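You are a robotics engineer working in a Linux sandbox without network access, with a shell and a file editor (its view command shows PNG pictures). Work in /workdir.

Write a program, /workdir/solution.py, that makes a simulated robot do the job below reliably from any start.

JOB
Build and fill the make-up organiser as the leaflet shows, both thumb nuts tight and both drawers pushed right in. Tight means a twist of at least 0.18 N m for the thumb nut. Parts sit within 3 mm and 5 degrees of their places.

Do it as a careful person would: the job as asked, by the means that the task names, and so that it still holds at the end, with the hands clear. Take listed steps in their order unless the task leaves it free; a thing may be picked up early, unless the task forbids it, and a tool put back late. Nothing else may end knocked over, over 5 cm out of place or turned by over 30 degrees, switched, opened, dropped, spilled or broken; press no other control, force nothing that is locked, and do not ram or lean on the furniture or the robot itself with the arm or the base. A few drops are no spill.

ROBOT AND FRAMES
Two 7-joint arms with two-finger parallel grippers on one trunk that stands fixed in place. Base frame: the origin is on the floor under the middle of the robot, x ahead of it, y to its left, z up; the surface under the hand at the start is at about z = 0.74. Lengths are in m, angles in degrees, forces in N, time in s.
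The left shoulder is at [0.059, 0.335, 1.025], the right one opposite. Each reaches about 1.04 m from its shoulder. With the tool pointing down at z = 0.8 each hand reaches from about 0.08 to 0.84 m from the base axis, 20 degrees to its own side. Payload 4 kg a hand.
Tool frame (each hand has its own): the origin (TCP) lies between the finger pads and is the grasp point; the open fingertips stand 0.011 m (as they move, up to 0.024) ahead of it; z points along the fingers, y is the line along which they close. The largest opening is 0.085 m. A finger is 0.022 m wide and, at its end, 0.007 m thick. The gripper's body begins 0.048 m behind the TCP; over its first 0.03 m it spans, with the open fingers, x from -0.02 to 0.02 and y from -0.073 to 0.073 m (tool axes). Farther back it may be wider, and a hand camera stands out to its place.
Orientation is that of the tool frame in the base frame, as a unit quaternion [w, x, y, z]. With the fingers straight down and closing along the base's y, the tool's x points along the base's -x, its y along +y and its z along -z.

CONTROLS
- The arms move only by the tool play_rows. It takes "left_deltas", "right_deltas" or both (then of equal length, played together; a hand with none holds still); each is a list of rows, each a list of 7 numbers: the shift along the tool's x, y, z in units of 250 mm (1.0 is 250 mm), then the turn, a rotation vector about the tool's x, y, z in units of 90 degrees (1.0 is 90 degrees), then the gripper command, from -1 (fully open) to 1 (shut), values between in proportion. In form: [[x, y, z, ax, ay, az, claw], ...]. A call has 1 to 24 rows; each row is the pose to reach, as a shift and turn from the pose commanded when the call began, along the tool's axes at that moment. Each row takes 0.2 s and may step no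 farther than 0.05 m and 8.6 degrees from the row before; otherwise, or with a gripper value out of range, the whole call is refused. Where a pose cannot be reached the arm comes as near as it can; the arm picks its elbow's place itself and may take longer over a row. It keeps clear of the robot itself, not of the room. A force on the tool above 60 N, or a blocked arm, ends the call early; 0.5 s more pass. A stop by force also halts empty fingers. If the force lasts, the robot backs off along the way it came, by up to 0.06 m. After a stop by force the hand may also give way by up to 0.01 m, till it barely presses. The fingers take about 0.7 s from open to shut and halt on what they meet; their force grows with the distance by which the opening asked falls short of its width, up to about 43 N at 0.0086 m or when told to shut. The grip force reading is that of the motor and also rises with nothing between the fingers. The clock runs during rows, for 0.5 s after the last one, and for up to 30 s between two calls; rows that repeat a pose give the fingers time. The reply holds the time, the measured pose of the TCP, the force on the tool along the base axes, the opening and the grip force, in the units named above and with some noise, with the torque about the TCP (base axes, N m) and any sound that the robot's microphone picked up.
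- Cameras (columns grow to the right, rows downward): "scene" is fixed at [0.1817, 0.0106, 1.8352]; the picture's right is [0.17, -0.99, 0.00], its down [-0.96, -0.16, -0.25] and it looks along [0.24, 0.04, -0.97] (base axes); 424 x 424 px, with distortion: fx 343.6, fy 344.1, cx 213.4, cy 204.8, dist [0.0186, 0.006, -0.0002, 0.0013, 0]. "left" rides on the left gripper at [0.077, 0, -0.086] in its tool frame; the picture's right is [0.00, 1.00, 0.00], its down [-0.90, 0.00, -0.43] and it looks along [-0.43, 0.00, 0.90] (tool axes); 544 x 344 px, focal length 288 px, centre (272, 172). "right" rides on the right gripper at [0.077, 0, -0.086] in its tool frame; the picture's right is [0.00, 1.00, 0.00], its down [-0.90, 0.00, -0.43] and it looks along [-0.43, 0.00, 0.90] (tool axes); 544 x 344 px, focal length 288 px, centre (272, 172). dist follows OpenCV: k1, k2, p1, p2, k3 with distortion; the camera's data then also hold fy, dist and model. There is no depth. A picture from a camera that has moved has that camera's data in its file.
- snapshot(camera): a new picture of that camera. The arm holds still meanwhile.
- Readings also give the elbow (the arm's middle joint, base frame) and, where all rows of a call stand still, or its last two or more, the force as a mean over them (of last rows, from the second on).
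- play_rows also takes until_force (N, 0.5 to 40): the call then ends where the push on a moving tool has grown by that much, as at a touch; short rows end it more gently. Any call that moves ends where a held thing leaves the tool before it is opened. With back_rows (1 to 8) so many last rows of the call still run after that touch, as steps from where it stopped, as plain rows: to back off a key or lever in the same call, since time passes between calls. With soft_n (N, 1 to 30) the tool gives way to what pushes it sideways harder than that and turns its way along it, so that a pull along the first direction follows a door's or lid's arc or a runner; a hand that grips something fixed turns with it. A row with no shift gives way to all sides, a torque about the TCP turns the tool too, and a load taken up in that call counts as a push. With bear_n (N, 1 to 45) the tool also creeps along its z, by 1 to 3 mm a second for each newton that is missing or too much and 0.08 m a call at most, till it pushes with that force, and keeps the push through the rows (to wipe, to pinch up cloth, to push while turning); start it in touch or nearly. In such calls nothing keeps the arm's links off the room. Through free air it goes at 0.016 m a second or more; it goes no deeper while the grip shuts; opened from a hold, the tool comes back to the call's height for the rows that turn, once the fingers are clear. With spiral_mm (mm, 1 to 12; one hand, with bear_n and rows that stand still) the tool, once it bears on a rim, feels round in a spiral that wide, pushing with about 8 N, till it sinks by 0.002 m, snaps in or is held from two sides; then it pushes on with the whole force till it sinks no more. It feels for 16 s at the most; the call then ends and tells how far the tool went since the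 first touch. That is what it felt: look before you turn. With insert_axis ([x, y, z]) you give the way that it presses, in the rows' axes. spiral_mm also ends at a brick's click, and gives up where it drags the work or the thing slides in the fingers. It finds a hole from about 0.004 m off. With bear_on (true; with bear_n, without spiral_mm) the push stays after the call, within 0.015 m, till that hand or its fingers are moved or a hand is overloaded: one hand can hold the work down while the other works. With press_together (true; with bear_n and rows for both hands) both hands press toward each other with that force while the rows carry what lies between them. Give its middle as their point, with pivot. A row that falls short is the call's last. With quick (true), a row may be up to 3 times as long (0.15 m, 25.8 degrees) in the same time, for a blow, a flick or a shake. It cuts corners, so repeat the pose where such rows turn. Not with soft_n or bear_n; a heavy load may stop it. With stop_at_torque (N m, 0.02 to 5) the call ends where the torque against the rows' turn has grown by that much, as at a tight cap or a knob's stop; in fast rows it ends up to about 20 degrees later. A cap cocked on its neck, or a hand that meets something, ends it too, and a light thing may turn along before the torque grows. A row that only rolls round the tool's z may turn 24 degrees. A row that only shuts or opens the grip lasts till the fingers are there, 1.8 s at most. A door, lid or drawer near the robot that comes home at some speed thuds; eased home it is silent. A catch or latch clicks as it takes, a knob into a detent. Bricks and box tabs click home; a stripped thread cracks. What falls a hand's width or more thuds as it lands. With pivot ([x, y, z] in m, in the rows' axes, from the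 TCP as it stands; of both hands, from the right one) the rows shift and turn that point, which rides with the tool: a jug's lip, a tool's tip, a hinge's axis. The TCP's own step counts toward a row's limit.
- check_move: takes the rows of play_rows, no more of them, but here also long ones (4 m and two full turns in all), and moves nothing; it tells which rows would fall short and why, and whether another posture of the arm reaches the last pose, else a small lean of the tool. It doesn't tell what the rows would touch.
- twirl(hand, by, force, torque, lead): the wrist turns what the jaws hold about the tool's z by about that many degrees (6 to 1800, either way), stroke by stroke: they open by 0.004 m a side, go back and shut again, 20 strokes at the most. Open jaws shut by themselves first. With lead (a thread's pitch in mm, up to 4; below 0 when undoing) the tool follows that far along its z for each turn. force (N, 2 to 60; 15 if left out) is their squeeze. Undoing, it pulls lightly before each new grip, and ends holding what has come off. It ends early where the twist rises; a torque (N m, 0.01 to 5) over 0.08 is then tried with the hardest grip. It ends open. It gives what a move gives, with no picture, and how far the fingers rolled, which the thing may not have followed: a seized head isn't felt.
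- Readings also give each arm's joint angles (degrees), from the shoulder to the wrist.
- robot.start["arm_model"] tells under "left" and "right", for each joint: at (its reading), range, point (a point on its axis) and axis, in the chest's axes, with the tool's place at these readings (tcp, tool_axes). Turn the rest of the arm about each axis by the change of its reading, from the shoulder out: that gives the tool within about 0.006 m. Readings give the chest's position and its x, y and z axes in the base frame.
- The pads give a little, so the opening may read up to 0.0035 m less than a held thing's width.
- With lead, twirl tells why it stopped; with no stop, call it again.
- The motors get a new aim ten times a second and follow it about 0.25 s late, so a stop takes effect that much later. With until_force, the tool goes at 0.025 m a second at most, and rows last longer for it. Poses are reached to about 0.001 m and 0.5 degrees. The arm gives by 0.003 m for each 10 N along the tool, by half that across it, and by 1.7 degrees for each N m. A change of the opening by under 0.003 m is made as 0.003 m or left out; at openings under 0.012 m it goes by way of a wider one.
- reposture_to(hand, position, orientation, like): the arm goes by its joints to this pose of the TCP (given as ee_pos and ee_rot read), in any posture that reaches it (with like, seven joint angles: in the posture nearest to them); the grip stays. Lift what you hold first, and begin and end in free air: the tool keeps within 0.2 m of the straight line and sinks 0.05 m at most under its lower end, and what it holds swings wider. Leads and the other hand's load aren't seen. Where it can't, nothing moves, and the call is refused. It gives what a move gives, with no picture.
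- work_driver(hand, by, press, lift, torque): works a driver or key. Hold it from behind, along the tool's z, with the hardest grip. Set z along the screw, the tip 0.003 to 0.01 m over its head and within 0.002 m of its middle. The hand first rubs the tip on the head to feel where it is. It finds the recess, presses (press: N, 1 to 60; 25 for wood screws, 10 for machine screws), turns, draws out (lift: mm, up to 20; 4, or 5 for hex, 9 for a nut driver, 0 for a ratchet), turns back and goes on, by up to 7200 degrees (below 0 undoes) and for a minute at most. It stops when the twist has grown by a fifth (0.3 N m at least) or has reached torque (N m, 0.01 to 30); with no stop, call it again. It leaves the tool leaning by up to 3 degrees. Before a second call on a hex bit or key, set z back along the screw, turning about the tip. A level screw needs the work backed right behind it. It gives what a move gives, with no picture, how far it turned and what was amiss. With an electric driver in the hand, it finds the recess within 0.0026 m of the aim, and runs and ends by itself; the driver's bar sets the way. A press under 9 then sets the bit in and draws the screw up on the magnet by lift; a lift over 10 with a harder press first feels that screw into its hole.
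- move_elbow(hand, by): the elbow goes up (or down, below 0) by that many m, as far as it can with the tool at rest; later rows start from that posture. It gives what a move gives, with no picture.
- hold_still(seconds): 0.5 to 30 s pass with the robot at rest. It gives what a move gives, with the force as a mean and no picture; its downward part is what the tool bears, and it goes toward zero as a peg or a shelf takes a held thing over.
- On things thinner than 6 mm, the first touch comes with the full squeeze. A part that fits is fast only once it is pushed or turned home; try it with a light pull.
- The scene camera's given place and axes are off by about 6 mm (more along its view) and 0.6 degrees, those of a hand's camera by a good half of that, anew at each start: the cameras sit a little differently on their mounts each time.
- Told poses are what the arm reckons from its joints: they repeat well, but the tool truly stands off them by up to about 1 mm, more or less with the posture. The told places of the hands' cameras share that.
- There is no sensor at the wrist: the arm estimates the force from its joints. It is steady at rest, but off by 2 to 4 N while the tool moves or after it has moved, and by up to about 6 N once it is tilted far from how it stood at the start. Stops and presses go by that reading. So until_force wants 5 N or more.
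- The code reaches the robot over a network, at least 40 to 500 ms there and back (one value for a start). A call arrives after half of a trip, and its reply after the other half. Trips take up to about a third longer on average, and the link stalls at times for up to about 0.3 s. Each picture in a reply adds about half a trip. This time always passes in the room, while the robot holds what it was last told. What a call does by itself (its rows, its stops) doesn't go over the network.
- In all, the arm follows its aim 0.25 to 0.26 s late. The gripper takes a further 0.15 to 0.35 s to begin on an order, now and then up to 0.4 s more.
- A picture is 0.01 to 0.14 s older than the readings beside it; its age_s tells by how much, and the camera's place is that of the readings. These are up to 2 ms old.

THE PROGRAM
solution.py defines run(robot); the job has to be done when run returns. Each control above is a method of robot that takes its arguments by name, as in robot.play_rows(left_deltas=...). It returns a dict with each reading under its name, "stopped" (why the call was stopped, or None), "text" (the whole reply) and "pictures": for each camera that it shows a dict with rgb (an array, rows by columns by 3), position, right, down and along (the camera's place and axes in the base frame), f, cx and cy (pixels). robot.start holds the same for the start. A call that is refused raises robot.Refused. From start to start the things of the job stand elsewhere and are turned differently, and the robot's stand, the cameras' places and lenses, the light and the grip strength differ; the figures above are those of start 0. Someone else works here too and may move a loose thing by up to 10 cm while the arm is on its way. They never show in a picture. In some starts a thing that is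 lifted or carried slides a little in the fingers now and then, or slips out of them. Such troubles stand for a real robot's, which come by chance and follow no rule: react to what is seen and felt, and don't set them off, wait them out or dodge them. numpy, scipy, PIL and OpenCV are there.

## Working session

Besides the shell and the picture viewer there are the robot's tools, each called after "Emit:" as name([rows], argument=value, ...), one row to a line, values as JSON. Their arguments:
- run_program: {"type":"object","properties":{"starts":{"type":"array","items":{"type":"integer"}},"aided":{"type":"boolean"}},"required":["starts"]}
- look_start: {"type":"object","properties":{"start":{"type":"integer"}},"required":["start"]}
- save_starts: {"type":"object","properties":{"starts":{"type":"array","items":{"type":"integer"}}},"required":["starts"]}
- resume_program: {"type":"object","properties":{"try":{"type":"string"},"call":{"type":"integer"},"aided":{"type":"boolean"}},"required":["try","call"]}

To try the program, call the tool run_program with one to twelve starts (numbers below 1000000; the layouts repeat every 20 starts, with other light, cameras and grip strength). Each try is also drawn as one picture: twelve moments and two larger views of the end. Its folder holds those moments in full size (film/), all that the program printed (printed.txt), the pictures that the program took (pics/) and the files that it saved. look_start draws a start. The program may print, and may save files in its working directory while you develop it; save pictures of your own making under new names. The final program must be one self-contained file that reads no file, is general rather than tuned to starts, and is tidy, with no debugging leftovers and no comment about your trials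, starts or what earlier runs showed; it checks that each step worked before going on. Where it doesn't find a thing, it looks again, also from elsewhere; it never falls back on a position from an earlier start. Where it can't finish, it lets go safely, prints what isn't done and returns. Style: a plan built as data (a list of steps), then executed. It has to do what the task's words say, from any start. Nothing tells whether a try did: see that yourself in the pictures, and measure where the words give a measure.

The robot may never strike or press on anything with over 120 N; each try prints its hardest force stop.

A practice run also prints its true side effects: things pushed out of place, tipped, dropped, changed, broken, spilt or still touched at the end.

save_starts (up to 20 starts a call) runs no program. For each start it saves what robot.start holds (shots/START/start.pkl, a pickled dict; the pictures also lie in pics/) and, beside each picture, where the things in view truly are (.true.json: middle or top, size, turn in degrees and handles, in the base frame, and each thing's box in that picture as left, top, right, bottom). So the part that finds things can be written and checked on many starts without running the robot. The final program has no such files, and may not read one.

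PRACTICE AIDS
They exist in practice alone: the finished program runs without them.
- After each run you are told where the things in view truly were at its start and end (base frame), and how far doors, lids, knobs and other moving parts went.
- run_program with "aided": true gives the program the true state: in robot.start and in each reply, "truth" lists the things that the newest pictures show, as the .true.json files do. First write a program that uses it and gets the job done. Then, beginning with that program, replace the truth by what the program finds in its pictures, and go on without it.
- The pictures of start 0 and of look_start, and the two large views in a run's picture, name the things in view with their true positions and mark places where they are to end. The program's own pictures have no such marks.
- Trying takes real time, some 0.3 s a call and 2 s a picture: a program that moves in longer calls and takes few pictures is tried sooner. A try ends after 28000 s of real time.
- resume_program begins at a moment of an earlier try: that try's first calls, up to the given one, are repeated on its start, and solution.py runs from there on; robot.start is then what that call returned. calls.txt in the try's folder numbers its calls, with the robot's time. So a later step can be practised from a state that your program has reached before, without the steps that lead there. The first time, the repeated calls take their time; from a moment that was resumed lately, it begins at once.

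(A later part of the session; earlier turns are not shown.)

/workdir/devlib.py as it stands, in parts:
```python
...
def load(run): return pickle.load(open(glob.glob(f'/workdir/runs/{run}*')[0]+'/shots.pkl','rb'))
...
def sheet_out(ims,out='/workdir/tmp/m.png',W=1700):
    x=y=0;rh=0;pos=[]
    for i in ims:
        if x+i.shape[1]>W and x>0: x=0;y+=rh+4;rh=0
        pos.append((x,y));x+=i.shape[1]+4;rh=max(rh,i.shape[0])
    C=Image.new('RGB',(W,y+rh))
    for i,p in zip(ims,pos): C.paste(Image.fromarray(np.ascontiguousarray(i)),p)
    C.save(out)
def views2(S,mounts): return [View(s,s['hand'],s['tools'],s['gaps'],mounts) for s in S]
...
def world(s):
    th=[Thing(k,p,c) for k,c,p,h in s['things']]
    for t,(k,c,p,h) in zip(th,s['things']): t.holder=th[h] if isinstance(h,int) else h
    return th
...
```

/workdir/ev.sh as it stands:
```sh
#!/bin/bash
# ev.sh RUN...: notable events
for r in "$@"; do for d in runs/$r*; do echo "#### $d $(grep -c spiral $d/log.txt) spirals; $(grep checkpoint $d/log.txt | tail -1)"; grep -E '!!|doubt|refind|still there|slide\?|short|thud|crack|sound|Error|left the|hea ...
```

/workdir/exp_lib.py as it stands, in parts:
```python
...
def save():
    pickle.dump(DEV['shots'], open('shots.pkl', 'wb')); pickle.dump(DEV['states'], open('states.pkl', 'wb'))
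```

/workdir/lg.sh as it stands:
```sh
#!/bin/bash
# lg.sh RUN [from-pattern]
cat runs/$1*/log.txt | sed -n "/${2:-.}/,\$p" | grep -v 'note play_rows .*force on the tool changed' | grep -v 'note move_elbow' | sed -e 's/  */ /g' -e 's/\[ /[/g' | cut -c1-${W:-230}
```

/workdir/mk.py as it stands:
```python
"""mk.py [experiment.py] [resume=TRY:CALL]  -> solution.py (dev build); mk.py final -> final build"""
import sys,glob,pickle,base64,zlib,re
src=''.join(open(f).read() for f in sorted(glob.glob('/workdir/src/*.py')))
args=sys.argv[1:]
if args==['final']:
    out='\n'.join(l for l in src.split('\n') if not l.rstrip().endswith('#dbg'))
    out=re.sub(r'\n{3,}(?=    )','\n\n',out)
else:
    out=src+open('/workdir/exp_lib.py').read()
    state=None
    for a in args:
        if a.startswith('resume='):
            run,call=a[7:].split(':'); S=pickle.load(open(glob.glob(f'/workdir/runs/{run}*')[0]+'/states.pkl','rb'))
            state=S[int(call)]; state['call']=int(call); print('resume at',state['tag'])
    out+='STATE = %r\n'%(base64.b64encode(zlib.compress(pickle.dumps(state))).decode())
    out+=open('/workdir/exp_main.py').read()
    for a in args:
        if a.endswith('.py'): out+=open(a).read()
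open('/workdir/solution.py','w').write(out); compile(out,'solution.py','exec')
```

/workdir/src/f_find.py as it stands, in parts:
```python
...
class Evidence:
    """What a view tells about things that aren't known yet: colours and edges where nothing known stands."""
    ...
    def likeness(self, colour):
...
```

```bash
cd /workdir && N=30 ./ev.sh 021; cat x7.py mkdrop.py exp_main.py | head -150
```

```text
#### runs/021_start10 0 spirals;   File "solution.py", line 2417, in checkpoint
117| note play_rows left None ['heard: thud']
117| !! DROP wall [602.89 217.41 901.8 -0.04 -0.35 -92.07]
118| !! trouble dropped on purpose
119| doubt wall white
222| !! trouble the wall is nowhere to be seen
322| !! trouble the wall is nowhere to be seen
424| !! trouble the wall is nowhere to be seen
525| !! trouble the wall is nowhere to be seen
629| !! trouble the wall is nowhere to be seen
735| !! trouble the wall is nowhere to be seen
842| !! trouble the wall is nowhere to be seen
842| !! FAILED wall 2 the wall is nowhere to be seen
 return dict(holds={h: (tuple(g.grip), g.pose, 1) for h, g in self.holds.items()}, area=self.planner.area, seated={k: self.things.index(t) for k, t in self.seated.items()
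ValueError: <<run_path>.Thing object at 0x7fa4bcb8f5c0> is not in list
#### runs/021_start11 21 spirals; 941| == checkpoint trouble clock 2157.5 real 1553
173| !! DROP wall [500.78 361.76 905.43 0.3 0.27 -92.18]
174| !! trouble dropped on purpose
175| doubt wall white
188| refind wall [532.01 436.24 775.93 -112.64 -33.4 -77.73] moved [-74.29 28.57 -129.78 -47.89 -92.76 -15.96]
217| slide? 0.78 0.92 [2.55 0.09 -0.34 -0.19 7.16 0.32]
223| slide? 0.56 0.95 [-0.83 -0.03 -3.11 -0.03 -6.87 -0.02]
249| !! DROP mirror [521.3 20.35 893.9 -0.51 -0.48 -136.03]
250| !! trouble dropped on purpose
251| doubt mirror pink
264| refind mirror [519.46 -45.13 828.54 22.54 -112.14 -119.47] moved [46.17 45.97 -65.63 85.47 -15.71 -19.43]
338| slide? 0.8 0.91 [5.61 0.23 -2.06 0.04 -2.36 -0.07]
343| !! trouble the mirror panel doesn't go in
345| short right [-3.17 -0.2 3.66 -0.03 -0.52 -0.49] [38.2, 40.6, -1.9, 57.9, -10.4, 70.2, 48.6]
354| slide? 0.82 0.91 [0.32 0.04 0.66 -0.46 -0.3 0.19]
361| short right [-2.44 0.4 3.3 0.23 -0.02 -0.38] [35.3, 41.1, -5.4, 67.3, -11.0, 58.9, 50.3]
385| doubt mirror pink
385| !! trouble the mirror panel doesn't sit in its place
396| refind mirror [523.97 155.21 759.11 -1.16 -1.1 -94.77] moved [0.1 -0.4 -0.51 -0.37 -0.3 -0.22]
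425| short left [-2.63 -0.29 3.54 -0.39 -0.32 0.53] [5.3, 27.7, -6.7, 86.8, -7.3, 64.6, 87.3]
436| doubt mirror pink
436| !! trouble the mirror panel doesn't sit in its place
448| refind mirror [524.97 155.28 758.78 -0.61 -1.34 -95.05] moved [1.18 0.39 -0.56 0.17 -0.11 0.33]
483| doubt base pine
483| !! trouble the base isn't where it was
495| refind base [472.82 160.65 756. -0. -0. -95.42] moved [0.38 0.51 0.37 0.1 -0.11 -0.02]
527| short left [0.04 -1.47 3.84 0.35 0.14 0.22] [11.7, 33.7, 8.6, 106.8, -22.2, 42.1, -72.3]
568| doubt divider pink
568| !! trouble the divider doesn't sit in its place
580| refind divider [479.04 160.71 760.43 -0.72 1. -95.11] moved [0.93 -1.45 -0.7 -0.49 -0. -0.07]
642| !! trouble the divider doesn't go in
#### runs/021_start13 0 spirals; 729| == checkpoint end clock 1515.3 real 821
345| note twirl left the twist at the wrist rose to the torque asked for ['fingers rolled: 11.0', 'strokes: 2', 'stopped: the twist at the wrist rose to the torque asked 
393| note twirl left the twist at the wrist rose to the torque asked for ['fingers rolled: 11.0', 'strokes: 2', 'stopped: the twist at the wrist rose to the torque asked 
406| doubt drawer green
406| !! trouble the fingers met something on their way to the drawer
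418| refind drawer [441.62 610.99 739.76 -0.01 -0.01 -120.54] moved [-0.88 0.3 -0.19 0.01 -0.01 -0. ]
429| !! DROP drawer [440.31 611.7 770.04 -0.02 -0.11 -120.38]
430| !! trouble dropped on purpose
431| doubt drawer green
444| refind drawer [439.6 609.05 742.17 -0.15 -0.85 -123.89] moved [1.91 1.32 -27.57 0.47 -0.39 -3.51]
451| doubt drawer green
451| !! trouble the fingers met something on their way to the drawer
463| refind drawer [441.41 608.28 740. -0. -0. -124.02] moved [-1. -1.38 -2.15 -0.55 0.44 0.55]
535| slide? 0.74 0.85 [-0.89 -0.46 1.44 0.04 2.19 0.27]
543| slide? 0.72 0.84 [-0.46 0.18 0.6 -0.02 0.11 0.02]
659| !! DROP lipstick [438.16 -213.3 769.61 -0.13 -0.03 168.88]
660| !! trouble dropped on purpose
661| doubt lipstick orange
674| refind lipstick [440.98 -213.69 740.33 -0.24 0.57 165.87] moved [-2.8 -0.14 -29.18 0.41 0.12 -3.01]
713| slide? 0.81 0.94 [1.95 0.05 -1.04 0.04 -1.02 0.01]
#### runs/021_start14 6 spirals; 1451| == checkpoint black lipstick clock 3251.1 real 1409
49| doubt lipstick black
175| !! trouble the lipstick is nowhere to be seen
274| !! trouble the lipstick is nowhere to be seen
377| !! trouble the lipstick is nowhere to be seen
478| !! trouble the lipstick is nowhere to be seen
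578| !! trouble the lipstick is nowhere to be seen
678| !! trouble the lipstick is nowhere to be seen
781| !! trouble the lipstick is nowhere to be seen
883| !! trouble the lipstick is nowhere to be seen
883| !! FAILED wall 1 the lipstick is nowhere to be seen
904| short left [-2.2 -0.93 5.04 0.02 -0.34 0.46] [18.0, 49.1, -1.1, 63.7, -1.0, 71.5, -19.9]
1155| note twirl left the twist at the wrist rose to the torque asked for ['head pan, tilt: [8.0, 48.7]', 'fingers rolled: 11.0', 'strokes: 2', 'stopped: the twist at the
1351| slide? 0.72 0.88 [1.11 -0.08 -1.8 -0.02 -3.18 0.07]
1405| short right [1.34 -0.02 3.85 0.32 0.12 -1.04] [32.8, 58.5, -30.4, 46.1, 27.6, 79.2, 126.3]
1428| slide? 0.81 0.98 [-0.98 -0.27 -4.01 -0.11 1.83 -0.03]
1434| slide? 0.8 0.94 [-1.51 0.09 5.71 0.02 -0.62 0.01]
IndexError: list index out of range
#### runs/021_start2 3 spirals; 649| == checkpoint end clock 1318.9 real 774
345| note twirl left the twist at the wrist rose to the torque asked for ['fingers rolled: 12.0', 'strokes: 2', 'stopped: the twist at the wrist rose to the torque asked 
412| slide? 0.47 0.69 [-1.57 -0.65 1.34 0.21 -2.43 -0.27]
422| slide? 0.64 0.86 [1.04 -0.27 2.03 -0.05 3.18 0.03]
461| slide? 0.55 0.7 [-1.65 -0.37 3. -0.03 2.36 0.4 ]
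585| short right [-0.8 -2.74 4.83 -0.07 0. -0.58] [27.7, 57.5, -30.5, 51.0, 18.3, 82.5, 129.2]
#### runs/021_start3 1 spirals; 662| == checkpoint end clock 1352.0 real 787
203| slide? 0.39 0.87 [1.54 -0.21 6.57 -0.1 -3.2 -0.11]
412| slide? 0.48 0.81 [-0.05 -0.34 0.28 0.11 -1.06 -0.02]
418| slide? 0.69 0.85 [-1.76 0.1 1.92 0.09 3.56 -0.2 ]
536| note play_rows right stopped in row 3 (right hand): the held thing left the tool; the commanded pose is now the measured one ['stopped in row 3 (right hand): the hel
536| !! trouble the right arm was stopped: stopped in row 3 (right hand): the held thing left the tool; the commanded pose is now the measured one
537| doubt cup purple
551| refind cup [407.48 -454.65 741.66 0.43 -1.05 -62.77] moved [-1.65 6.46 -28.45 0.83 -0.49 4.39]
#### runs/021_start4 1 spirals; 638| == checkpoint end clock 1471.5 real 783
307| short right [-3.75 1.19 0.88 -0. 0.09 -0.26] [37.8, 44.1, 11.4, 81.2, -69.0, 61.9, -12.9]
337| note twirl left the twist at the wrist rose to the torque asked for ['fingers rolled: 21.0', 'strokes: 2', 'stopped: the twist at the wrist rose to the torque asked 
385| note twirl left the twist at the wrist rose to the torque asked for ['fingers rolled: 21.0', 'strokes: 2', 'stopped: the twist at the wrist rose to the torque asked 
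404| slide? 0.68 0.88 [-1.25 0.6 2.19 0.03 1.84 -0.51]
464| slide? 0.77 0.87 [0.14 -1.29 1.81 0.09 0.59 -0.2 ]
552| short right [-1.67 -1.5 -4.72 -0.28 0.05 0.22] [-22.5, 3.1, 25.5, 97.3, -22.3, 66.8, 60.4]
#### runs/021_start8 2 spirals;   File "solution.py", line 2417, in checkpoint
49| doubt lipstick black
85| refind lipstick [-6.16 -21.49 750.88 31.17 -35.35 -102.2 ] moved [-215.63 -22.94 10.88 31.26 -35.2 -101.82]
126| !! DROP wall [607.87 108.03 780.87 -0.22 -0.28 -103.02]
128| !! trouble dropped on purpose
134| slide? 0.48 0.61 [-0.62 0.08 10.23 0.03 0.43 0.2 ]
137| slide? 0.61 0.76 [0.67 -0.61 7.73 -0.19 -0.86 0.5 ]
184| !! DROP wall [586.89 316.28 784.36 0.18 -0.2 -102.29]
185| !! trouble dropped on purpose
192| slide? 0.42 0.52 [4.97 -0.97 5.64 -0.56 2.06 0.28]
198| slide? 0.39 0.73 [-4.9 0.27 15.46 -0.69 -2.61 0.02]
222| !! DROP mirror [649.53 53.54 848.73 0.74 -0.32 -103.44]
225| !! trouble dropped on purpose
226| doubt mirror pink
239| refind mirror [650.46 54.25 755.88 0.36 -0.32 -103.1 ] moved [-0.47 -0.29 -92.75 -0.2 -0.26 0.34]
288| note play_rows right None ['heard: thud']
288| !! DROP divider [561.88 -147.44 892.96 -2.51 1.36 164.81]
289| !! trouble dropped on purpose
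290| doubt divider pink
303| refind divider [566.27 -227.36 776.78 109.98 -7.29 -9.37] moved [-20.89 74.54 -118.02 -11.45 147.06 101.65]
303| doubt divider pink
303| !! trouble there is no way to bring a divider to its place
313| refind divider [566.02 -228.12 776.55 110. -7.28 -9.4 ] moved [-0.1 0.04 0.83 0.02 -0.01 -0.03]
313| doubt divider pink
313| !! trouble there is no way to bring a divider to its place
323| refind divider [566.33 -228.21 776.36 110.02 -7.22 -9.4 ] moved [0.33 -0.15 0.1 0.02 0.03 -0.04]
323| doubt divider pink
323| !! trouble there is no way to bring a divider to its place
334| refind divider [566.47 -228.21 776.4 110.03 -7.21 -9.43] moved [0.13 0.03 -0.04 0.01 -0.02 -0.02]
334| doubt divider pink
334| !! trouble there is no way to bring a divider to its place
#### runs/021_start9 21 spirals; 951| == checkpoint end clock 2075.1 real 1200
89| !! DROP wall [555.34 423.27 784.52 0.21 -0.19 -82.2 ]
90| !! trouble dropped on purpose
91| doubt wall white
92| note play_rows left stopped in row 2 (left hand): the held thing left the tool; the commanded pose is now the measured one ['stopped in row 2 (left hand): the held th
92| !! FAILED wall 1 the left arm was stopped: stopped in row 2 (left hand): the held thing left the tool; the commanded pose is now the measured one
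206| short right [-2.93 -1.55 4.96 0.17 -0.26 0.66] [33.5, 40.4, 3.3, 64.3, -10.4, 69.2, 53.5]
312| !! DROP nut [295.14 -143.15 871.75 0.78 -2. 99.47]
313| !! trouble dropped on purpose
314| doubt nut gold
327| refind nut [315. -182.57 740. -0. -0. -104.07] moved [-45.35 -10.43 -130.67 2.53 -0.76 156.44]
372| note twirl left the twist at the wrist rose to the torque asked for ['fingers rolled: 11.0', 'strokes: 2', 'stopped: the twist at the wrist rose to the torque asked 
392| !! DROP nut [461.55 -75.1 842.58 -0.08 0.19 126.74]
395| !! trouble dropped on purpose
396| doubt nut gold
410| refind nut [461.64 -74.67 807.25 -0.11 -0.39 126.74] moved [0.29 -0.34 -35.42 -0.43 -0.19 0. ]
422| slide? 0.42 0.98 [3.24 -0.18 3.52 0.05 -0.67 0.01]
525| note play_rows left None ['heard: thud']
525| !! DROP drawer [441.55 290.09 872.48 -11.14 -1.38 140.34]
526| !! trouble dropped on purpose
527| doubt drawer green
540| refind drawer [438.74 304.89 739.99 0. 0. 51.11] moved [29.02 -0.68 -130.12 9.07 -3.03 -89.38]
663| slide? 0.78 0.9 [1. -0.16 -3.12 -0.07 0.09 -0.01]
684| short right [0.55 -0.18 4.3 -0.12 -0.11 -0.8 ] [31.5, 55.4, -31.3, 64.3, 27.4, 67.3, 109.6]
710| !! trouble the red lipstick doesn't go in
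712| short right [2.67 -0.93 3.25 0.28 0.76 -0.09] [31.3, 52.2, -33.1, 58.8, 25.5, 76.3, 111.7]
730| short right [0.19 -0.35 4.1 0.13 0.11 -1.03] [31.0, 55.8, -31.9, 63.8, 27.3, 68.0, 110.1]
756| !! trouble the red lipstick doesn't go in
800| short right [-0.17 -0.2 4. -0.1 0.13 -0.92] [30.6, 55.5, -32.1, 64.6, 27.5, 67.1, 109.6]
802| !! trouble the red lipstick doesn't go in
831| !! DROP lipstick [447.15 -256.22 860.17 -0.15 0.66 168.52]
# practice harness: opens the jaws during a carry on chosen starts
_play = Arm.play
def play(self, poses, free=True, **options):
    job = DEV['job']; thing = job.load(self.hand); rnd = DEV.get('rnd')
    if rnd and thing and free and not options and len(poses) > 1 and self.claw == 1 and thing not in DEV['dropped'] and len(DEV['dropped']) < 7:
        lifting = len(poses) < 4 and abs((poses[-1] - self.aimed())[2, 3] - 0.03) < 0.002
        if rnd.random() < (0.06 if lifting else CHANCE.get(thing.kind, 0.4) if len(poses) > 5 else 0):
            DEV['dropped'].append(thing); k = int(rnd.integers(max(len(poses) - 1, 1)))
            if k: _play(self, poses[:k], False)
            self.claw = max(-1.0, 1 - 2 * (self.gap() + 0.014) / OPENING)
            _play(self, np.concatenate([poses[k:k + 4], poses[k:k + 4][-1:]]), False)
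            log('!! DROP', thing.kind, md(self.pose() @ thing.pose)); self.jaws(0)
            raise Trouble('dropped on purpose')
    return _play(self, poses, free, **options)
Arm.play = play
def script(job):
    key = tuple(job.rig.readings['left_joint angles'])
    if any(np.abs(np.subtract(key, k)).max() < 0.5 for k in DROPPERS): DEV['rnd'] = np.random.default_rng(int(abs(key[0] * 10)) + SEED); DEV['dropped'] = []
    job.recover()
    if job.base is None: job.survey(STOCK)
    for step in PLAN:
        try:
            if step.name not in job.seated: job.do(step)
        except Trouble as e:
            log('!! FAILED', step.name, e); print(step.name, repr(e)); job.stand_down()
            if job.base in job.doubted or step.kind in ('deck',): return
            for t in job.doubted:
                if t.kind in PARTS: job.things.remove(t)
            job.doubted.clear(); job.planner.ignored = []
    checkpoint(job, 'end'); job.stand_down()
import sys,pickle,os
seed=int(sys.argv[1]); K=[list(pickle.load(open(f'shots/{n}/start.pkl','rb'))['left_joint angles']) for n in sys.argv[2:]]
open('tmp/xd.py','w').write(f'SEED={seed}\nDROPPERS={K}\nCHANCE={os.environ.get("CH",dict(wall=.25))}\n'+open('x7.py').read()); os.system('python mk.py tmp/xd.py')
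def make_job(robot):
    state = pickle.loads(zlib.decompress(base64.b64decode(STATE)))
    if state: robot.start.update(state['model'])
    DEV['model'] = {k: robot.start[k] for k in ('arm_model', 'chest position')}
    job = DEV['job'] = Job(robot)
    if state:
        DEV['calls'] = state['call']
        job.things += [Thing(k, p, c) for k, c, p, h in state['things']]
        for t, (k, c, p, h) in zip(job.things, state['things']): t.holder = job.things[h] if isinstance(h, int) else h
        job.base = job.things[0]; job.planner.level = job.base.pose[2, 3] - .016; job.rig.mounts.update(state['mounts'])
        for h, (o, aim, claw) in state['arms'].items(): a = job.arms[h]; a.offset, a.aim, a.claw = o, aim, claw
        e = state['extra']; job.planner.area = e['area']; job.seated = {k: job.things[i] for k, i in e['seated'].items()}
        if 'doubted' in e: job.holds = {h: Hold(Grip(*g), p, s) for h, (g, p, s) in e['holds'].items()}; job.doubted = [job.things[i] for i in e['doubted']]
        if e.get('fitting'):
            h, n, i, sym, cams = e['fitting']; job.fitting = Fitting(job, h, next(s for s in PLAN if s.name == n), job.things[i], sym); job.fitting.cameras = cams
        job.origins = {t: t.placed(job.rig.tools()) for t in job.things}
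    return job
def script(job):
    job.recover()
    if job.base is None: job.survey(STOCK)
    try:
        for step in PLAN:
            if step.name not in job.seated: job.do(step)
        checkpoint(job, 'end')
    except Trouble as e:
        log(traceback.format_exc()); print(step.name, repr(e))
    job.stand_down()
def run(robot):
    job = make_job(robot)
    try: script(job)
    except Exception as e:
        log(traceback.format_exc()); print(repr(e))
    save()
```

```bash
cd /workdir && ./lg.sh 021_start14 | head -80; ls runs/021_start14 runs/021_start14/pics | head -60
```

```text
1| note play_rows left None ['head pan, tilt: [8.0, 48.7]']
2| note reposture_to left None ['head pan, tilt: [8.0, 48.7]']
3| note play_rows right None ['head pan, tilt: [8.0, 48.7]']
4| note reposture_to right None ['head pan, tilt: [8.0, 48.7]']
5| note play_rows left None ['head pan, tilt: [8.0, 48.7]']
6| note hold_still None None ['head pan, tilt: [8.0, 48.7]']
8| note play_rows left None ['head pan, tilt: [8.0, 48.7]']
9| note hold_still None None ['head pan, tilt: [8.0, 48.7]']
11| note play_rows left None ['head pan, tilt: [8.0, 48.7]']
13| note hold_still None None ['head pan, tilt: [8.0, 48.7]']
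15| note play_rows left None ['head pan, tilt: [8.0, 48.7]']
16| note hold_still None None ['head pan, tilt: [8.0, 48.7]']
18| note play_rows left None ['head pan, tilt: [8.0, 48.7]']
19| note play_rows left None ['head pan, tilt: [8.0, 48.7]']
20| note hold_still None None ['head pan, tilt: [8.0, 48.7]']
22| note play_rows left None ['head pan, tilt: [8.0, 48.7]']
23| note hold_still None None ['head pan, tilt: [8.0, 48.7]']
25| note play_rows left None ['head pan, tilt: [8.0, 48.7]']
26| note play_rows right None ['head pan, tilt: [8.0, 48.7]']
27| note hold_still None None ['head pan, tilt: [8.0, 48.7]']
29| note play_rows right None ['head pan, tilt: [8.0, 48.7]']
30| note hold_still None None ['head pan, tilt: [8.0, 48.7]']
32| note play_rows right None ['head pan, tilt: [8.0, 48.7]']
34| note hold_still None None ['head pan, tilt: [8.0, 48.7]']
36| note play_rows right None ['head pan, tilt: [8.0, 48.7]']
38| note hold_still None None ['head pan, tilt: [8.0, 48.7]']
39| unwind right [-147.4, -21.4, -174.2, 73.9, 10.3, 62.5, -30.7]
40| note play_rows right None ['head pan, tilt: [8.0, 48.7]']
41| note reposture_to right None ['head pan, tilt: [8.0, 48.7]']
42| note play_rows right None ['head pan, tilt: [8.0, 48.7]']
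43| note play_rows right None ['head pan, tilt: [8.0, 48.7]']
44| note hold_still None None ['head pan, tilt: [8.0, 48.7]']
46| note play_rows right None ['head pan, tilt: [8.0, 48.7]']
47| note hold_still None None ['head pan, tilt: [8.0, 48.7]']
49| note play_rows right None ['head pan, tilt: [8.0, 48.7]']
49| found base None [0.56 0.85]
49| found deck None [0.57 0.81]
49| found leaflet None [0.59 0.93]
49| found panel rack None [0.5 0.93]
49| found wall rack None [0.38 0.93]
49| found cup None [0.69 0.96]
49| found cup None [0.67 0.93]
49| found drawer None [0.63 0.83]
49| found drawer None [0.55 0.79]
49| found lipstick red [0.49 0.93]
49| found lipstick orange [0.49 0.92]
49| found nut None [0.65 0.95]
49| found nut None [0.62 0.98]
49| found lipstick black [0.18 0.43]
49| doubt lipstick black
50| note play_rows left None ['head pan, tilt: [8.0, 48.7]']
51| note hold_still None None ['head pan, tilt: [8.0, 48.7]']
53| note play_rows left None ['head pan, tilt: [8.0, 48.7]']
54| note play_rows left None ['head pan, tilt: [8.0, 48.7]']
55| note hold_still None None ['head pan, tilt: [8.0, 48.7]']
57| note play_rows left None ['head pan, tilt: [8.0, 48.7]']
58| note play_rows left None ['head pan, tilt: [8.0, 48.7]']
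59| note hold_still None None ['head pan, tilt: [8.0, 48.7]']
61| note play_rows left None ['head pan, tilt: [8.0, 48.7]']
62| note play_rows right None ['head pan, tilt: [8.0, 48.7]']
63| note hold_still None None ['head pan, tilt: [8.0, 48.7]']
65| note play_rows right None ['head pan, tilt: [8.0, 48.7]']
66| note play_rows right None ['head pan, tilt: [8.0, 48.7]']
68| note hold_still None None ['head pan, tilt: [8.0, 48.7]']
70| note play_rows right None ['head pan, tilt: [8.0, 48.7]']
71| note hold_still None None ['head pan, tilt: [8.0, 48.7]']
73| note play_rows right None ['head pan, tilt: [8.0, 48.7]']
74| note play_rows right None ['head pan, tilt: [8.0, 48.7]']
74| mounts [array([1.28, -0.69, -0.82, 0.05, 0.47, -0.39]), array([1.2 , -0.49, -6.52, 0.28, -0.26, -0.1 ])]
74| base pine [581.99 90.84 755.95 0.02 0.01 -88.75]
74| deck cherry [413.78 84.92 750.97 0. 0. -86.65]
74| deck rest None [414.34 85.45 739.99 0. 0. -86.74]
74| leaflet white [721.62 220.21 740.03 -21.92 22.01 -88.28]
74| panel rack oak [554.73 -162.04 740. -0. 0. 175.7 ]
74| mirror pink [553.08 -183.98 748. -0. 0. 175.7 ]
74| divider pink [556.38 -140.1 748. -0. 0. 175.7 ]
74| wall rack oak [622.57 431.21 740. 0. -0. -106.45]
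74| wall white [642.81 490.92 755. 0. -0. -106.45]
74| wall white [630.91 450.64 755. 0. -0. -106.45]
74| wall white [619.01 410.36 755. 0. -0. -106.45]
runs/021_start14:
calls.log
calls.txt
film
film.png
log.txt
pics
printed.txt
shots.pkl
solution.py
states.pkl

runs/021_start14/pics:
000_left.json
000_left.png
000_right.json
000_right.png
000_scene.json
000_scene.png
009_left.json
009_left.png
013_left.json
013_left.png
018_left.json
018_left.png
022_left.json
022_left.png
027_left.json
027_left.png
031_left.json
031_left.png
036_right.json
036_right.png
040_right.json
040_right.png
045_right.json
045_right.png
050_right.json
050_right.png
059_right.json
059_right.png
063_right.json
063_right.png
068_left.json
068_left.png
073_left.json
073_left.png
078_left.json
078_left.png
083_right.json
083_right.png
089_right.json
089_right.png
093_right.json
093_right.png
099_left.json
099_left.png
1000_right.json
1000_right.png
1001_left.json
```

```bash
cd /workdir && cat devlib.py exp_lib.py vw.py; cat t28.py; ./lg.sh 021_start8 found | head -50
```

```text
import glob,pickle,sys,time
from PIL import Image
for f in sorted(glob.glob('/workdir/src/*.py')): exec(compile(open(f).read(),f,'exec'),globals())
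np.set_printoptions(precision=3,suppress=True,linewidth=180)
def quat_R(q): return Rotation.from_quat([q[1],q[2],q[3],q[0]]).as_matrix()
def load(run): return pickle.load(open(glob.glob(f'/workdir/runs/{run}*')[0]+'/shots.pkl','rb'))
def camT(p):
    return frame(p['position'],Rotation.from_matrix(np.array([p['right'],p['down'],p['along']]).T).as_matrix())
def toolT(r,h): return frame(r[h+'_ee_pos'],quat_R(r[h+'_ee_rot']))
def told_mounts(S):
    M={}
    for h in HANDS:
        v=[to_vector(inv(CAMERA_MOUNT)@inv(toolT(s['read'],h))@camT(s)) for s in S if s['hand']==h]
        if v: M[h]=CAMERA_MOUNT@from_vector(np.mean(v,0))
    return M
def mkviews(S,M,mounts):
    V=[]
    for s in S:
        h=s['hand']
        if h+'_ee_pos' in s['read']:
            tools={k:toolT(s['read'],k) for k in HANDS}; gaps={k:s['read'][k+'_finger_gap'] for k in HANDS}
        else:
            tools={k:shift(0,0,3) for k in HANDS}; gaps={k:0.085 for k in HANDS}
        tools[h]=camT(s)@inv(M[h]); V.append(View(s,h,tools,gaps,mounts))
    return V
def mmdeg(T): v=to_vector(T); return np.r_[v[:3]*1000,np.degrees(v[3:])]
def draw(view,things,scene=(),z=3,crop=True,found=True):
    im=cv2.resize(view.rgb.astype(np.uint8),None,fx=z,fy=z,interpolation=cv2.INTER_CUBIC); allp=[]
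    for t in things:
        s=Sighting(t,view,list(scene)+[o for o in things if o not in scene])
        if not len(s.points): continue
        s.search(2); m=s.misses(); allp.append(s.pixels)
        for p,a,e,st in zip(s.pixels,s.along,m,s.strength):
            c=(0,255,0) if st>0 and abs(e)<0.5 else (255,255,0) if st>0 and abs(e)<1 else (255,0,0)
            p0=((p-a*0.7+.5)*z-.5)*16;p1=((p+a*0.7+.5)*z-.5)*16
            cv2.line(im,tuple(int(x) for x in p0),tuple(int(x) for x in p1),c,1,cv2.LINE_AA,4)
    if crop and allp:
        P=np.vstack(allp); lo=np.maximum(P.min(0)-15,0).astype(int)*z; hi=(P.max(0)+15).astype(int)*z
        im=im[lo[1]:hi[1],lo[0]:hi[0]]
    return im[::-1,::-1]
def sheet_out(ims,out='/workdir/tmp/m.png',W=1700):
    x=y=0;rh=0;pos=[]
    for i in ims:
        if x+i.shape[1]>W and x>0: x=0;y+=rh+4;rh=0
        pos.append((x,y));x+=i.shape[1]+4;rh=max(rh,i.shape[0])
    C=Image.new('RGB',(W,y+rh))
    for i,p in zip(ims,pos): C.paste(Image.fromarray(np.ascontiguousarray(i)),p)
    C.save(out)
def views2(S,mounts): return [View(s,s['hand'],s['tools'],s['gaps'],mounts) for s in S]
def per_line(thing,views,scene=(),radius=2,only=None,minn=8):
    acc={}
    for v in views:
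        s=Sighting(thing,v,list(scene))
        if not len(s.points): continue
        s.search(radius); m=s.misses(); J=s.slopes(s.relative)[:,:3]
        for g,j,e,st in zip(s.groups,J,m,s.strength):
            if st>0.5: acc.setdefault(g,[]).append(np.r_[j*MM,e])
    out={}
    for g in sorted(acc):
        a=np.array(acc[g])
        if len(a)<minn: continue
        w=np.ones(len(a))
        for k in range(8):
            x=np.linalg.solve((a[:,:3]*w[:,None]).T@a[:,:3]+np.eye(3)*0.02*len(a),(a[:,:3]*w[:,None]).T@a[:,3]); r=a[:,3]-a[:,:3]@x; w=1/(1+(r/0.5)**2)
        ln=thing.shape.lines[g%1000-1] if g<2000 and g%1000-1<len(thing.shape.lines) else g
        out[g]=(ln,x,len(a),np.median(np.abs(r)))
    return out
def report(out):
    for g,(ln,x,n,r) in out.items():
        print(g,(str(np.round(ln[0],1))+str(np.round(ln[1],1))).replace(' ',',').replace(',,',',').replace(',,',',') if not np.isscalar(ln) else '',np.round(x,2),n,'%.2f'%r)
def survey(n):
    d=f'/workdir/runs/{"009" if n<10 else "010"}_start{n}'
    S=pickle.load(open(d+'/shots.pkl','rb')); T=pickle.load(open(d+'/truth.pkl','rb'))
    return views2(S,{h:CAMERA_MOUNT.copy() for h in HANDS}),T
KIND={'organiser base':'base','stepped wall panel':'wall','mirror panel':'mirror','slotted divider':'divider','deck board':'deck','small drawer':'drawer','brush cup':'cup','lipstick':'lipstick','thumb nut':'nut'}
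def truth_things(T):
    out=[]
    for t in T:
        k=KIND[t['name']]; x,y,_=t['centre']; z={'base':.756,'wall':.755,'mirror':.748,'divider':.748,'deck':.751}.get(k,.74)
        P=flat(x,y-.0012,z,t['yaw'])@shift(0,{'wall':-.001,'drawer':.0075}.get(k,0))
        if not any(o.kind==k and apart(o.pose,P)[0]<.004 for o in out): out.append(Thing(k,P))
    return out
def md(T): return np.round(mmdeg(T),2)
def world(s):
    th=[Thing(k,p,c) for k,c,p,h in s['things']]
    for t,(k,c,p,h) in zip(th,s['things']): t.holder=th[h] if isinstance(h,int) else h
    return th
def log(*a): pass


import pickle, time, zlib, base64, traceback
np.set_printoptions(suppress=True, linewidth=200, precision=2)
DEV = dict(calls=0, shots=[], job=None, log=[], t0=time.time(), states={})
def log(*a):
    line = ' '.join(str(x) for x in a); DEV['log'].append(line)
    with open('log.txt', 'a') as f: f.write('%d| %s\n' % (DEV['calls'], line))
def md(T):
    v = to_vector(T); return np.round(np.r_[v[:3] * 1000, np.degrees(v[3:])], 2)
def called(rig, control, arguments):
    DEV['calls'] += 1; r = rig.readings
    notes = [l for l in r['text'].split('\n') if l.strip() and not l.startswith(('left_', 'right_', 'chest', 'clock', 'left joints', 'right joints'))]
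    h = arguments.get('hand') or ('left' if 'left_deltas' in arguments else 'right' if 'right_deltas' in arguments else None)
    with open('calls.log', 'a') as f:
        f.write('%d %.1f %s %s %s' % (DEV['calls'], r['clock'], control, h, {k: (len(v) if 'deltas' in k else v) for k, v in arguments.items() if k not in ('hand', 'position', 'orientation', 'like')}))
        if h: f.write(' p%s F%s M%s g%s/%s q%s' % (np.round(np.array(r[h + '_ee_pos']) * 1000, 1).tolist(), r[h + '_ft_force'], r[h + '_wrist_torque'], r[h + '_finger_gap'], r[h + '_finger_force'], [round(q) for q in r[h + '_joint angles']]))
        f.write(' %s %s\n' % (r['stopped'] or '', notes or ''))
    if notes and not all('touch' in n or 'commanded pose lies' in n for n in notes): log('   note', control, h, r['stopped'], notes)
def frozen(things):
    return [(t.kind, t.colour, t.pose.copy(), things.index(t.holder) if isinstance(t.holder, Thing) else t.holder) for t in things]
def pictured(views):
    for v in views:
        DEV['calls'] += 1
        DEV['shots'].append(dict(rgb=v.rgb.astype(np.uint8), f=v.focal, cx=v.centre[0] + .5, cy=v.centre[1] + .5, hand=v.hand, tools=v.tools, gaps=v.gaps, call=DEV['calls'], mounts=dict(v.mounts), things=frozen(DEV['job'].things) if DEV['job'] else [], tag=''))
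def checkpoint(job, tag):
    DEV['states'][DEV['calls']] = dict(tag=tag, things=frozen(job.things), mounts=dict(job.rig.mounts), arms={h: (a.offset, a.aim, a.claw) for h, a in job.rig.arms.items()}, model=DEV['model'], extra=job.memory())
    log('== checkpoint', tag, 'clock', job.rig.readings['clock'], 'real %.0f' % (time.time() - DEV['t0']))
def save():
    pickle.dump(DEV['shots'], open('shots.pkl', 'wb')); pickle.dump(DEV['states'], open('states.pkl', 'wb'))
"""vw.py RUN call[:kind[:zoom[:pad]]]...  overlay of the model (as it was at the NEXT look, or that look with suffix b) on pictures"""
from devlib import *
S=load(sys.argv[1]); ims=[]
def world(s):
    th=[Thing(k,p,c) for k,c,p,h in s['things']]
    for t,(k,c,p,h) in zip(th,s['things']): t.holder=th[h] if isinstance(h,int) else h
    return th
for a in sys.argv[2:]:
    f=a.split(':'); before=f[0].endswith('b'); c=int(f[0].rstrip('b')); i=min(range(len(S)),key=lambda i:abs(S[i]['call']-c)); s=S[i]
    nxt=next((x for x in S[i:] if x['call']>s['call']+1),s); th=world(s if before else nxt); v=views2([s],s['mounts'])[0]
    kind=f[1] if len(f)>1 else ''; z=int(f[2]) if len(f)>2 else 1; pad=int(f[3]) if len(f)>3 else 30
    sel=[t for t in th if t.kind==kind]
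    if sel:
        sel=[min(sel,key=lambda t:min(np.linalg.norm(t.placed(v.tools)[:3,3]-v.tools[h][:3,3]) for h in HANDS))]
        px=v.project(apply(sel[0].placed(v.tools),sel[0].shape.surface(.01))); lo=np.maximum(px.min(0)-pad,0).astype(int)*z; hi=np.maximum(px.max(0)+pad,5).astype(int)*z
    im=draw(v,[t for t in th if len(t.shape.points) and (t in sel or t.kind=='base' or t.holder is th[0] or not kind)] if kind!='raw' else [],th,z=z,crop=False)[::-1,::-1]
    if sel: im=im[lo[1]:hi[1],lo[0]:hi[0]]
    ims.append(im)
sheet_out(ims,W=max(1100,min(1660,sum(i.shape[1]+4 for i in ims))))
"""offline survey check on the saved overview pictures"""
from devlib import *
def log(*a): pass
for n in map(int,sys.argv[1:]):
    V,T=survey(n); b=Bench.__new__(Bench); b.things=[]; b.doubted=[]; t0=time.time(); b.take_stock(STOCK,V)
    fit({t:STANDING for t in b.things if t.holder is None and len(t.shape.points)},V,b.things,(3,2,1.5),calibrate=True)
    out=[]
    for t in truth_things(T):
        c=min((o for o in b.things if o.kind==t.kind),key=lambda o:apart(o.placed(),t.pose)[0]); d=np.linalg.norm((c.placed()-t.pose)[:2,3])/MM
        y=abs(wrap(yaw_of(c.placed())-yaw_of(t.pose),360/len(symmetries(t.kind))))
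        if d>2.5 or y>2 and t.kind!='nut': out.append((t.kind,round(d,1),round(y,1)))
    print(n,len(V),round(time.time()-t0),[t.kind for t in b.doubted],out,flush=True)
49| found base None [0.56 0.8 ]
49| found deck None [0.59 0.83]
49| found leaflet None [0.68 0.9 ]
49| found panel rack None [0.47 0.9 ]
49| found wall rack None [0.44 0.94]
49| found cup None [0.63 0.95]
49| found cup None [0.6 0.9]
49| found drawer None [0.65 0.86]
49| found drawer None [0.5 0.84]
49| found lipstick red [0.43 0.97]
49| found lipstick orange [0.38 0.91]
49| found nut None [0.76 0.94]
49| found nut None [0.72 0.97]
49| found lipstick black [0.12 0.35]
49| doubt lipstick black
75| mounts [array([-3.46, 2.88, 4.2 , 0.05, -0.44, 0.29]), array([-1.28, 0.06, 3.76, -0.02, -0.31, 0.24])]
75| base pine [598.4 66.25 755.98 -0.01 -0.02 -103.17]
75| deck cherry [433.66 17.51 750.93 -0.01 -0.01 -91.21]
75| deck rest None [433.4 17.57 739.99 -0. -0. -91.23]
75| leaflet white [766.02 102.47 740.04 -20.93 23.64 -94.81]
75| panel rack oak [558.86 -212.11 740. 0. -0. 178.65]
75| mirror pink [558.34 -234.1 748. 0. -0. 178.65]
75| divider pink [559.38 -190.11 748. 0. -0. 178.65]
75| wall rack oak [597.21 378.36 740. 0. -0. -102.45]
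75| wall white [613.23 439.34 755. 0. -0. -102.45]
75| wall white [604.18 398.32 755. 0. -0. -102.45]
75| wall white [595.12 357.31 755. 0. -0. -102.45]
75| wall white [586.06 316.3 755. 0. -0. -102.45]
75| cup purple [417.25 -341.34 740.04 0. 0. 177.13]
75| cup purple [576.09 -341.61 740.04 0. -0. -67.26]
75| drawer green [429.69 262.88 740.06 -0. -0. -125.01]
75| drawer green [456.11 439.1 740. 0. -0. -158.78]
75| lipstick red [454.25 -414.51 739.97 -0. 0. 92.97]
75| lipstick orange [515.39 -286.29 739.99 -0. -0. 78.29]
75| nut gold [435.81 -288.3 740. -0. -0. -164.64]
75| nut gold [497.48 -465.31 739.98 -0. -0. -106.28]
75| lipstick black [209.63 -0.09 740. -0. 0. -0.41]
75| == checkpoint wall 1 clock 183.7 real 152
85| below 0.16 [-4.39 -0.4 0.06 0. -0.01 3.42]
85| located False 0.14 0.48 [-72.71 61.7 748.7 88.01 22.16 22.16]
85| located True 0.22 0.67 [-6.16 -21.49 750.88 31.17 -35.35 -102.2 ]
85| refind lipstick [-6.16 -21.49 750.88 31.17 -35.35 -102.2 ] moved [-215.63 -22.94 10.88 31.26 -35.2 -101.82]
89| refit wall 0.87 [0.02 0.01 -0.42 0.16 -0. 0.16]
93| refit wall 0.91 [-0.08 0.31 0.04 0.11 0.04 0. ]
94| grasp left wall err [0.2 -0.21 -0.08 0.03 0.16 0.11] gap 0.0048 5 [0. 28. 68.21 127.28 127.28 0. ]
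97| measure wall 1 0.89 held [0.71 -0.4 -1.12 -0.25 -0.11 0.31] 0.0048
97| == checkpoint held wall 1 clock 226.6 real 168
102| base 1.0 [0.16 0.22 -0.08 0.05 -0.02 -0.04]
102| measure wall 2 0.91 held [0.36 -0.39 -0.62 -0.29 -0.1 0.26] 0.0048
103| advance [0. 0. 13.] [0.14 -0.34 12.54 -0.1 -0.1 -0.04] [0.2, -2.4, 2.1]
```

```bash
cd /workdir && python - <<'E'
from PIL import Image
import glob
fs=['036','040','045','050','059','063']
im=Image.new('RGB',(544*3,344*2))
for i,f in enumerate(fs): im.paste(Image.open(f'runs/021_start14/pics/{f}_right.png'),(544*(i%3),344*(i//3)))
im.save('tmp/m.png')
E
```

```text
(no output)
```

View /workdir/tmp/m.png

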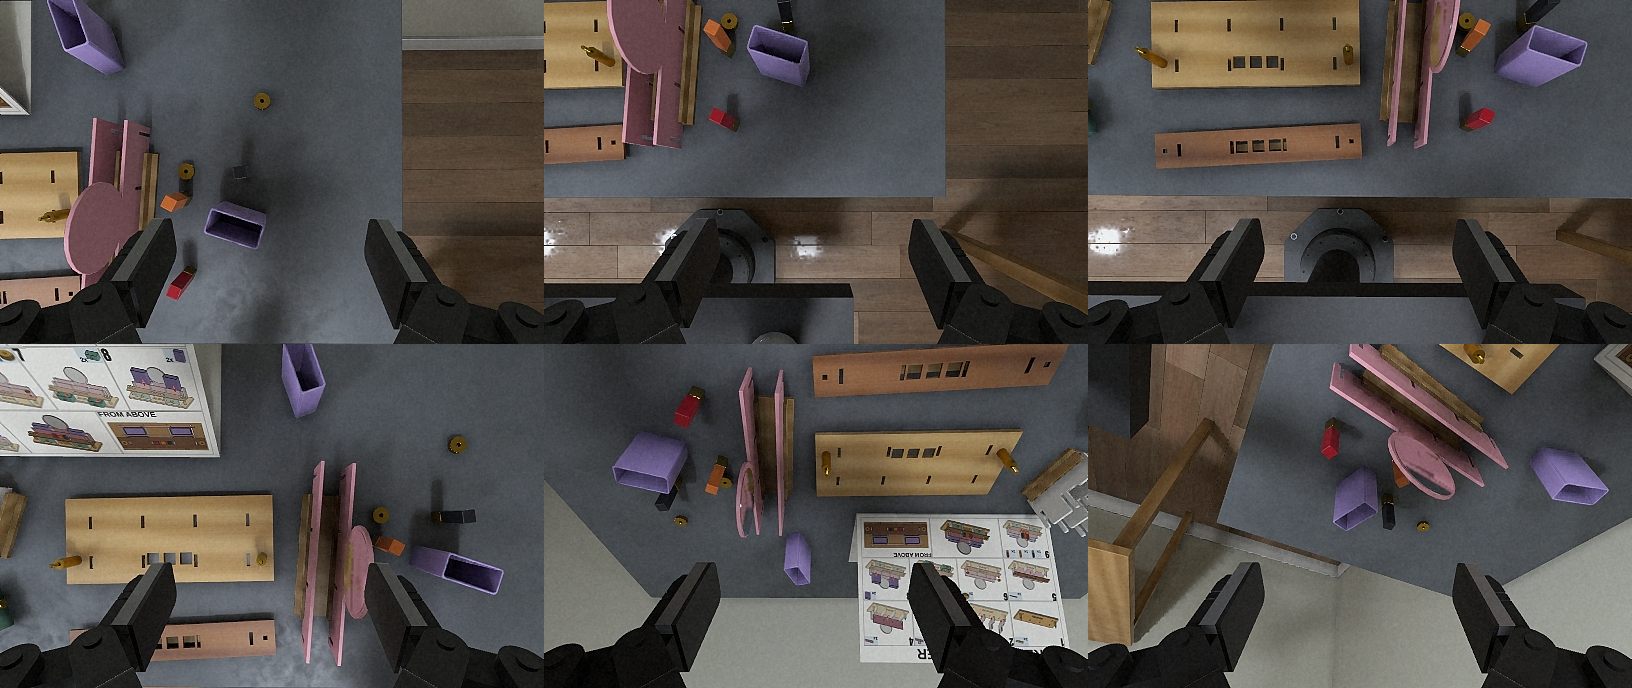

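```bash
cd /workdir && ./lg.sh 021_start14 "74| wall white" | grep -v 'head pan' | head -30 | cut -c1-150; ls runs/021_start14/*.pkl; cat > t31.py <<'E'
from devlib import *
import json
run=sys.argv[1]; S=load(run); st=pickle.load(open(glob.glob(f'runs/{run}*')[0]+'/states.pkl','rb')); s0=st[min(st)]
th=world(s0); V=views2([s for s in S if s['call']<=49],s0['mounts'])
known=[t for t in th if t.colour!='black']
ims=[]
for v in V:
    if v.hand!='right': continue
    e=Evidence(v,known); l=e.likeness('black'); g=e.likeness('gold')
    im=v.rgb*0.6; im[...,0]+=150*l; im[...,1]+=150*g; ims.append(im.clip(0,255).astype(np.uint8))
sheet_out(ims,W=1650)
E
OMP_NUM_THREADS=1 python t31.py 021_start14
```

```text
runs/021_start14/shots.pkl
runs/021_start14/states.pkl
```

View /workdir/tmp/m.png

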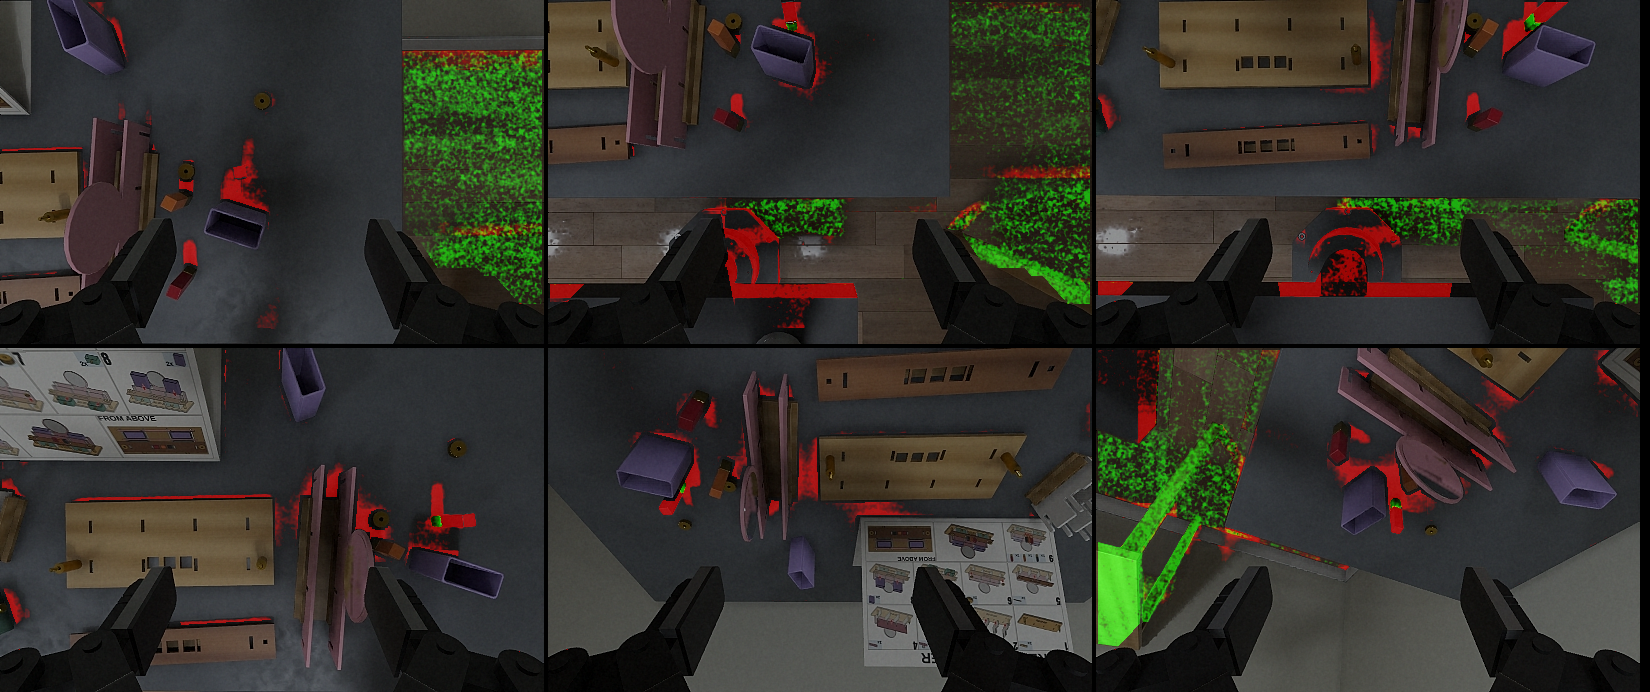

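```bash
cd /workdir && cat > t32.py <<'E'
from devlib import *
import json
def truth(n):
    T=json.load(open(f'shots/{n}/pics/000_scene.true.json')) if glob.glob(f'shots/{n}/pics/000_scene.true.json') else None
    return T
print(glob.glob('shots/14/*'),glob.glob('shots/14/pics/*')); 
T=truth(14); print(type(T)); print([t for t in (T if isinstance(T,list) else T['things']) if 'lip' in t['name']])
E
python t32.py; ls runs | tr '\n' ' '; du -sh runs; df -h . | tail -1
```

```text
['shots/14/start.pkl', 'shots/14/pics'] ['shots/14/pics/000_scene.png', 'shots/14/pics/000_left.json', 'shots/14/pics/000_left.png', 'shots/14/pics/000_scene.json', 'shots/14/pics/000_scene.true.json', 'shots/14/pics/000_right.true.json', 'shots/14/pics/000_right.png', 'shots/14/pics/000_left.true.json', 'shots/14/pics/000_right.json']
<class 'dict'>
[{'name': 'lipstick', 'centre': [0.452, -0.261, 0.781], 'size': [0.018, 0.018, 0.082], 'yaw': -113.0, 'tilt': 0, 'foot_top_z': [0.74, 0.822], 'box': [275, 234, 285, 247]}, {'name': 'lipstick', 'centre': [0.577, -0.254, 0.781], 'size': [0.018, 0.018, 0.082], 'yaw': -118.0, 'tilt': 0, 'foot_top_z': [0.74, 0.822], 'box': [271, 214, 280, 226]}, {'name': 'lipstick', 'centre': [0.621, -0.354, 0.781], 'size': [0.018, 0.018, 0.082], 'yaw': -83.0, 'tilt': 0, 'foot_top_z': [0.74, 0.822], 'box': [289, 210, 299, 219]}]
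002_start0 003_start0 004_start0 005_start0 006_start0 007_start0 008_start0 009_start0 009_start1 009_start2 009_start3 009_start4 009_start5 009_start6 009_start7 009_start8 009_start9 010_start10 010_start11 010_start12 010_start13 010_start14 010_start15 010_start16 010_start17 010_start18 010_start19 011_start0 012_start0 013_start0 014_start0 015_start0 016_start0 017_start0 018_start0 019_start1 019_start6 020_start12 020_start15 020_start17 020_start2 020_start6 020_start7 021_start10 021_start11 021_start13 021_start14 021_start2 021_start3 021_start4 021_start8 021_start9 3.6G	runs
/dev/vda        252G  5.2G   77G   7% /
```

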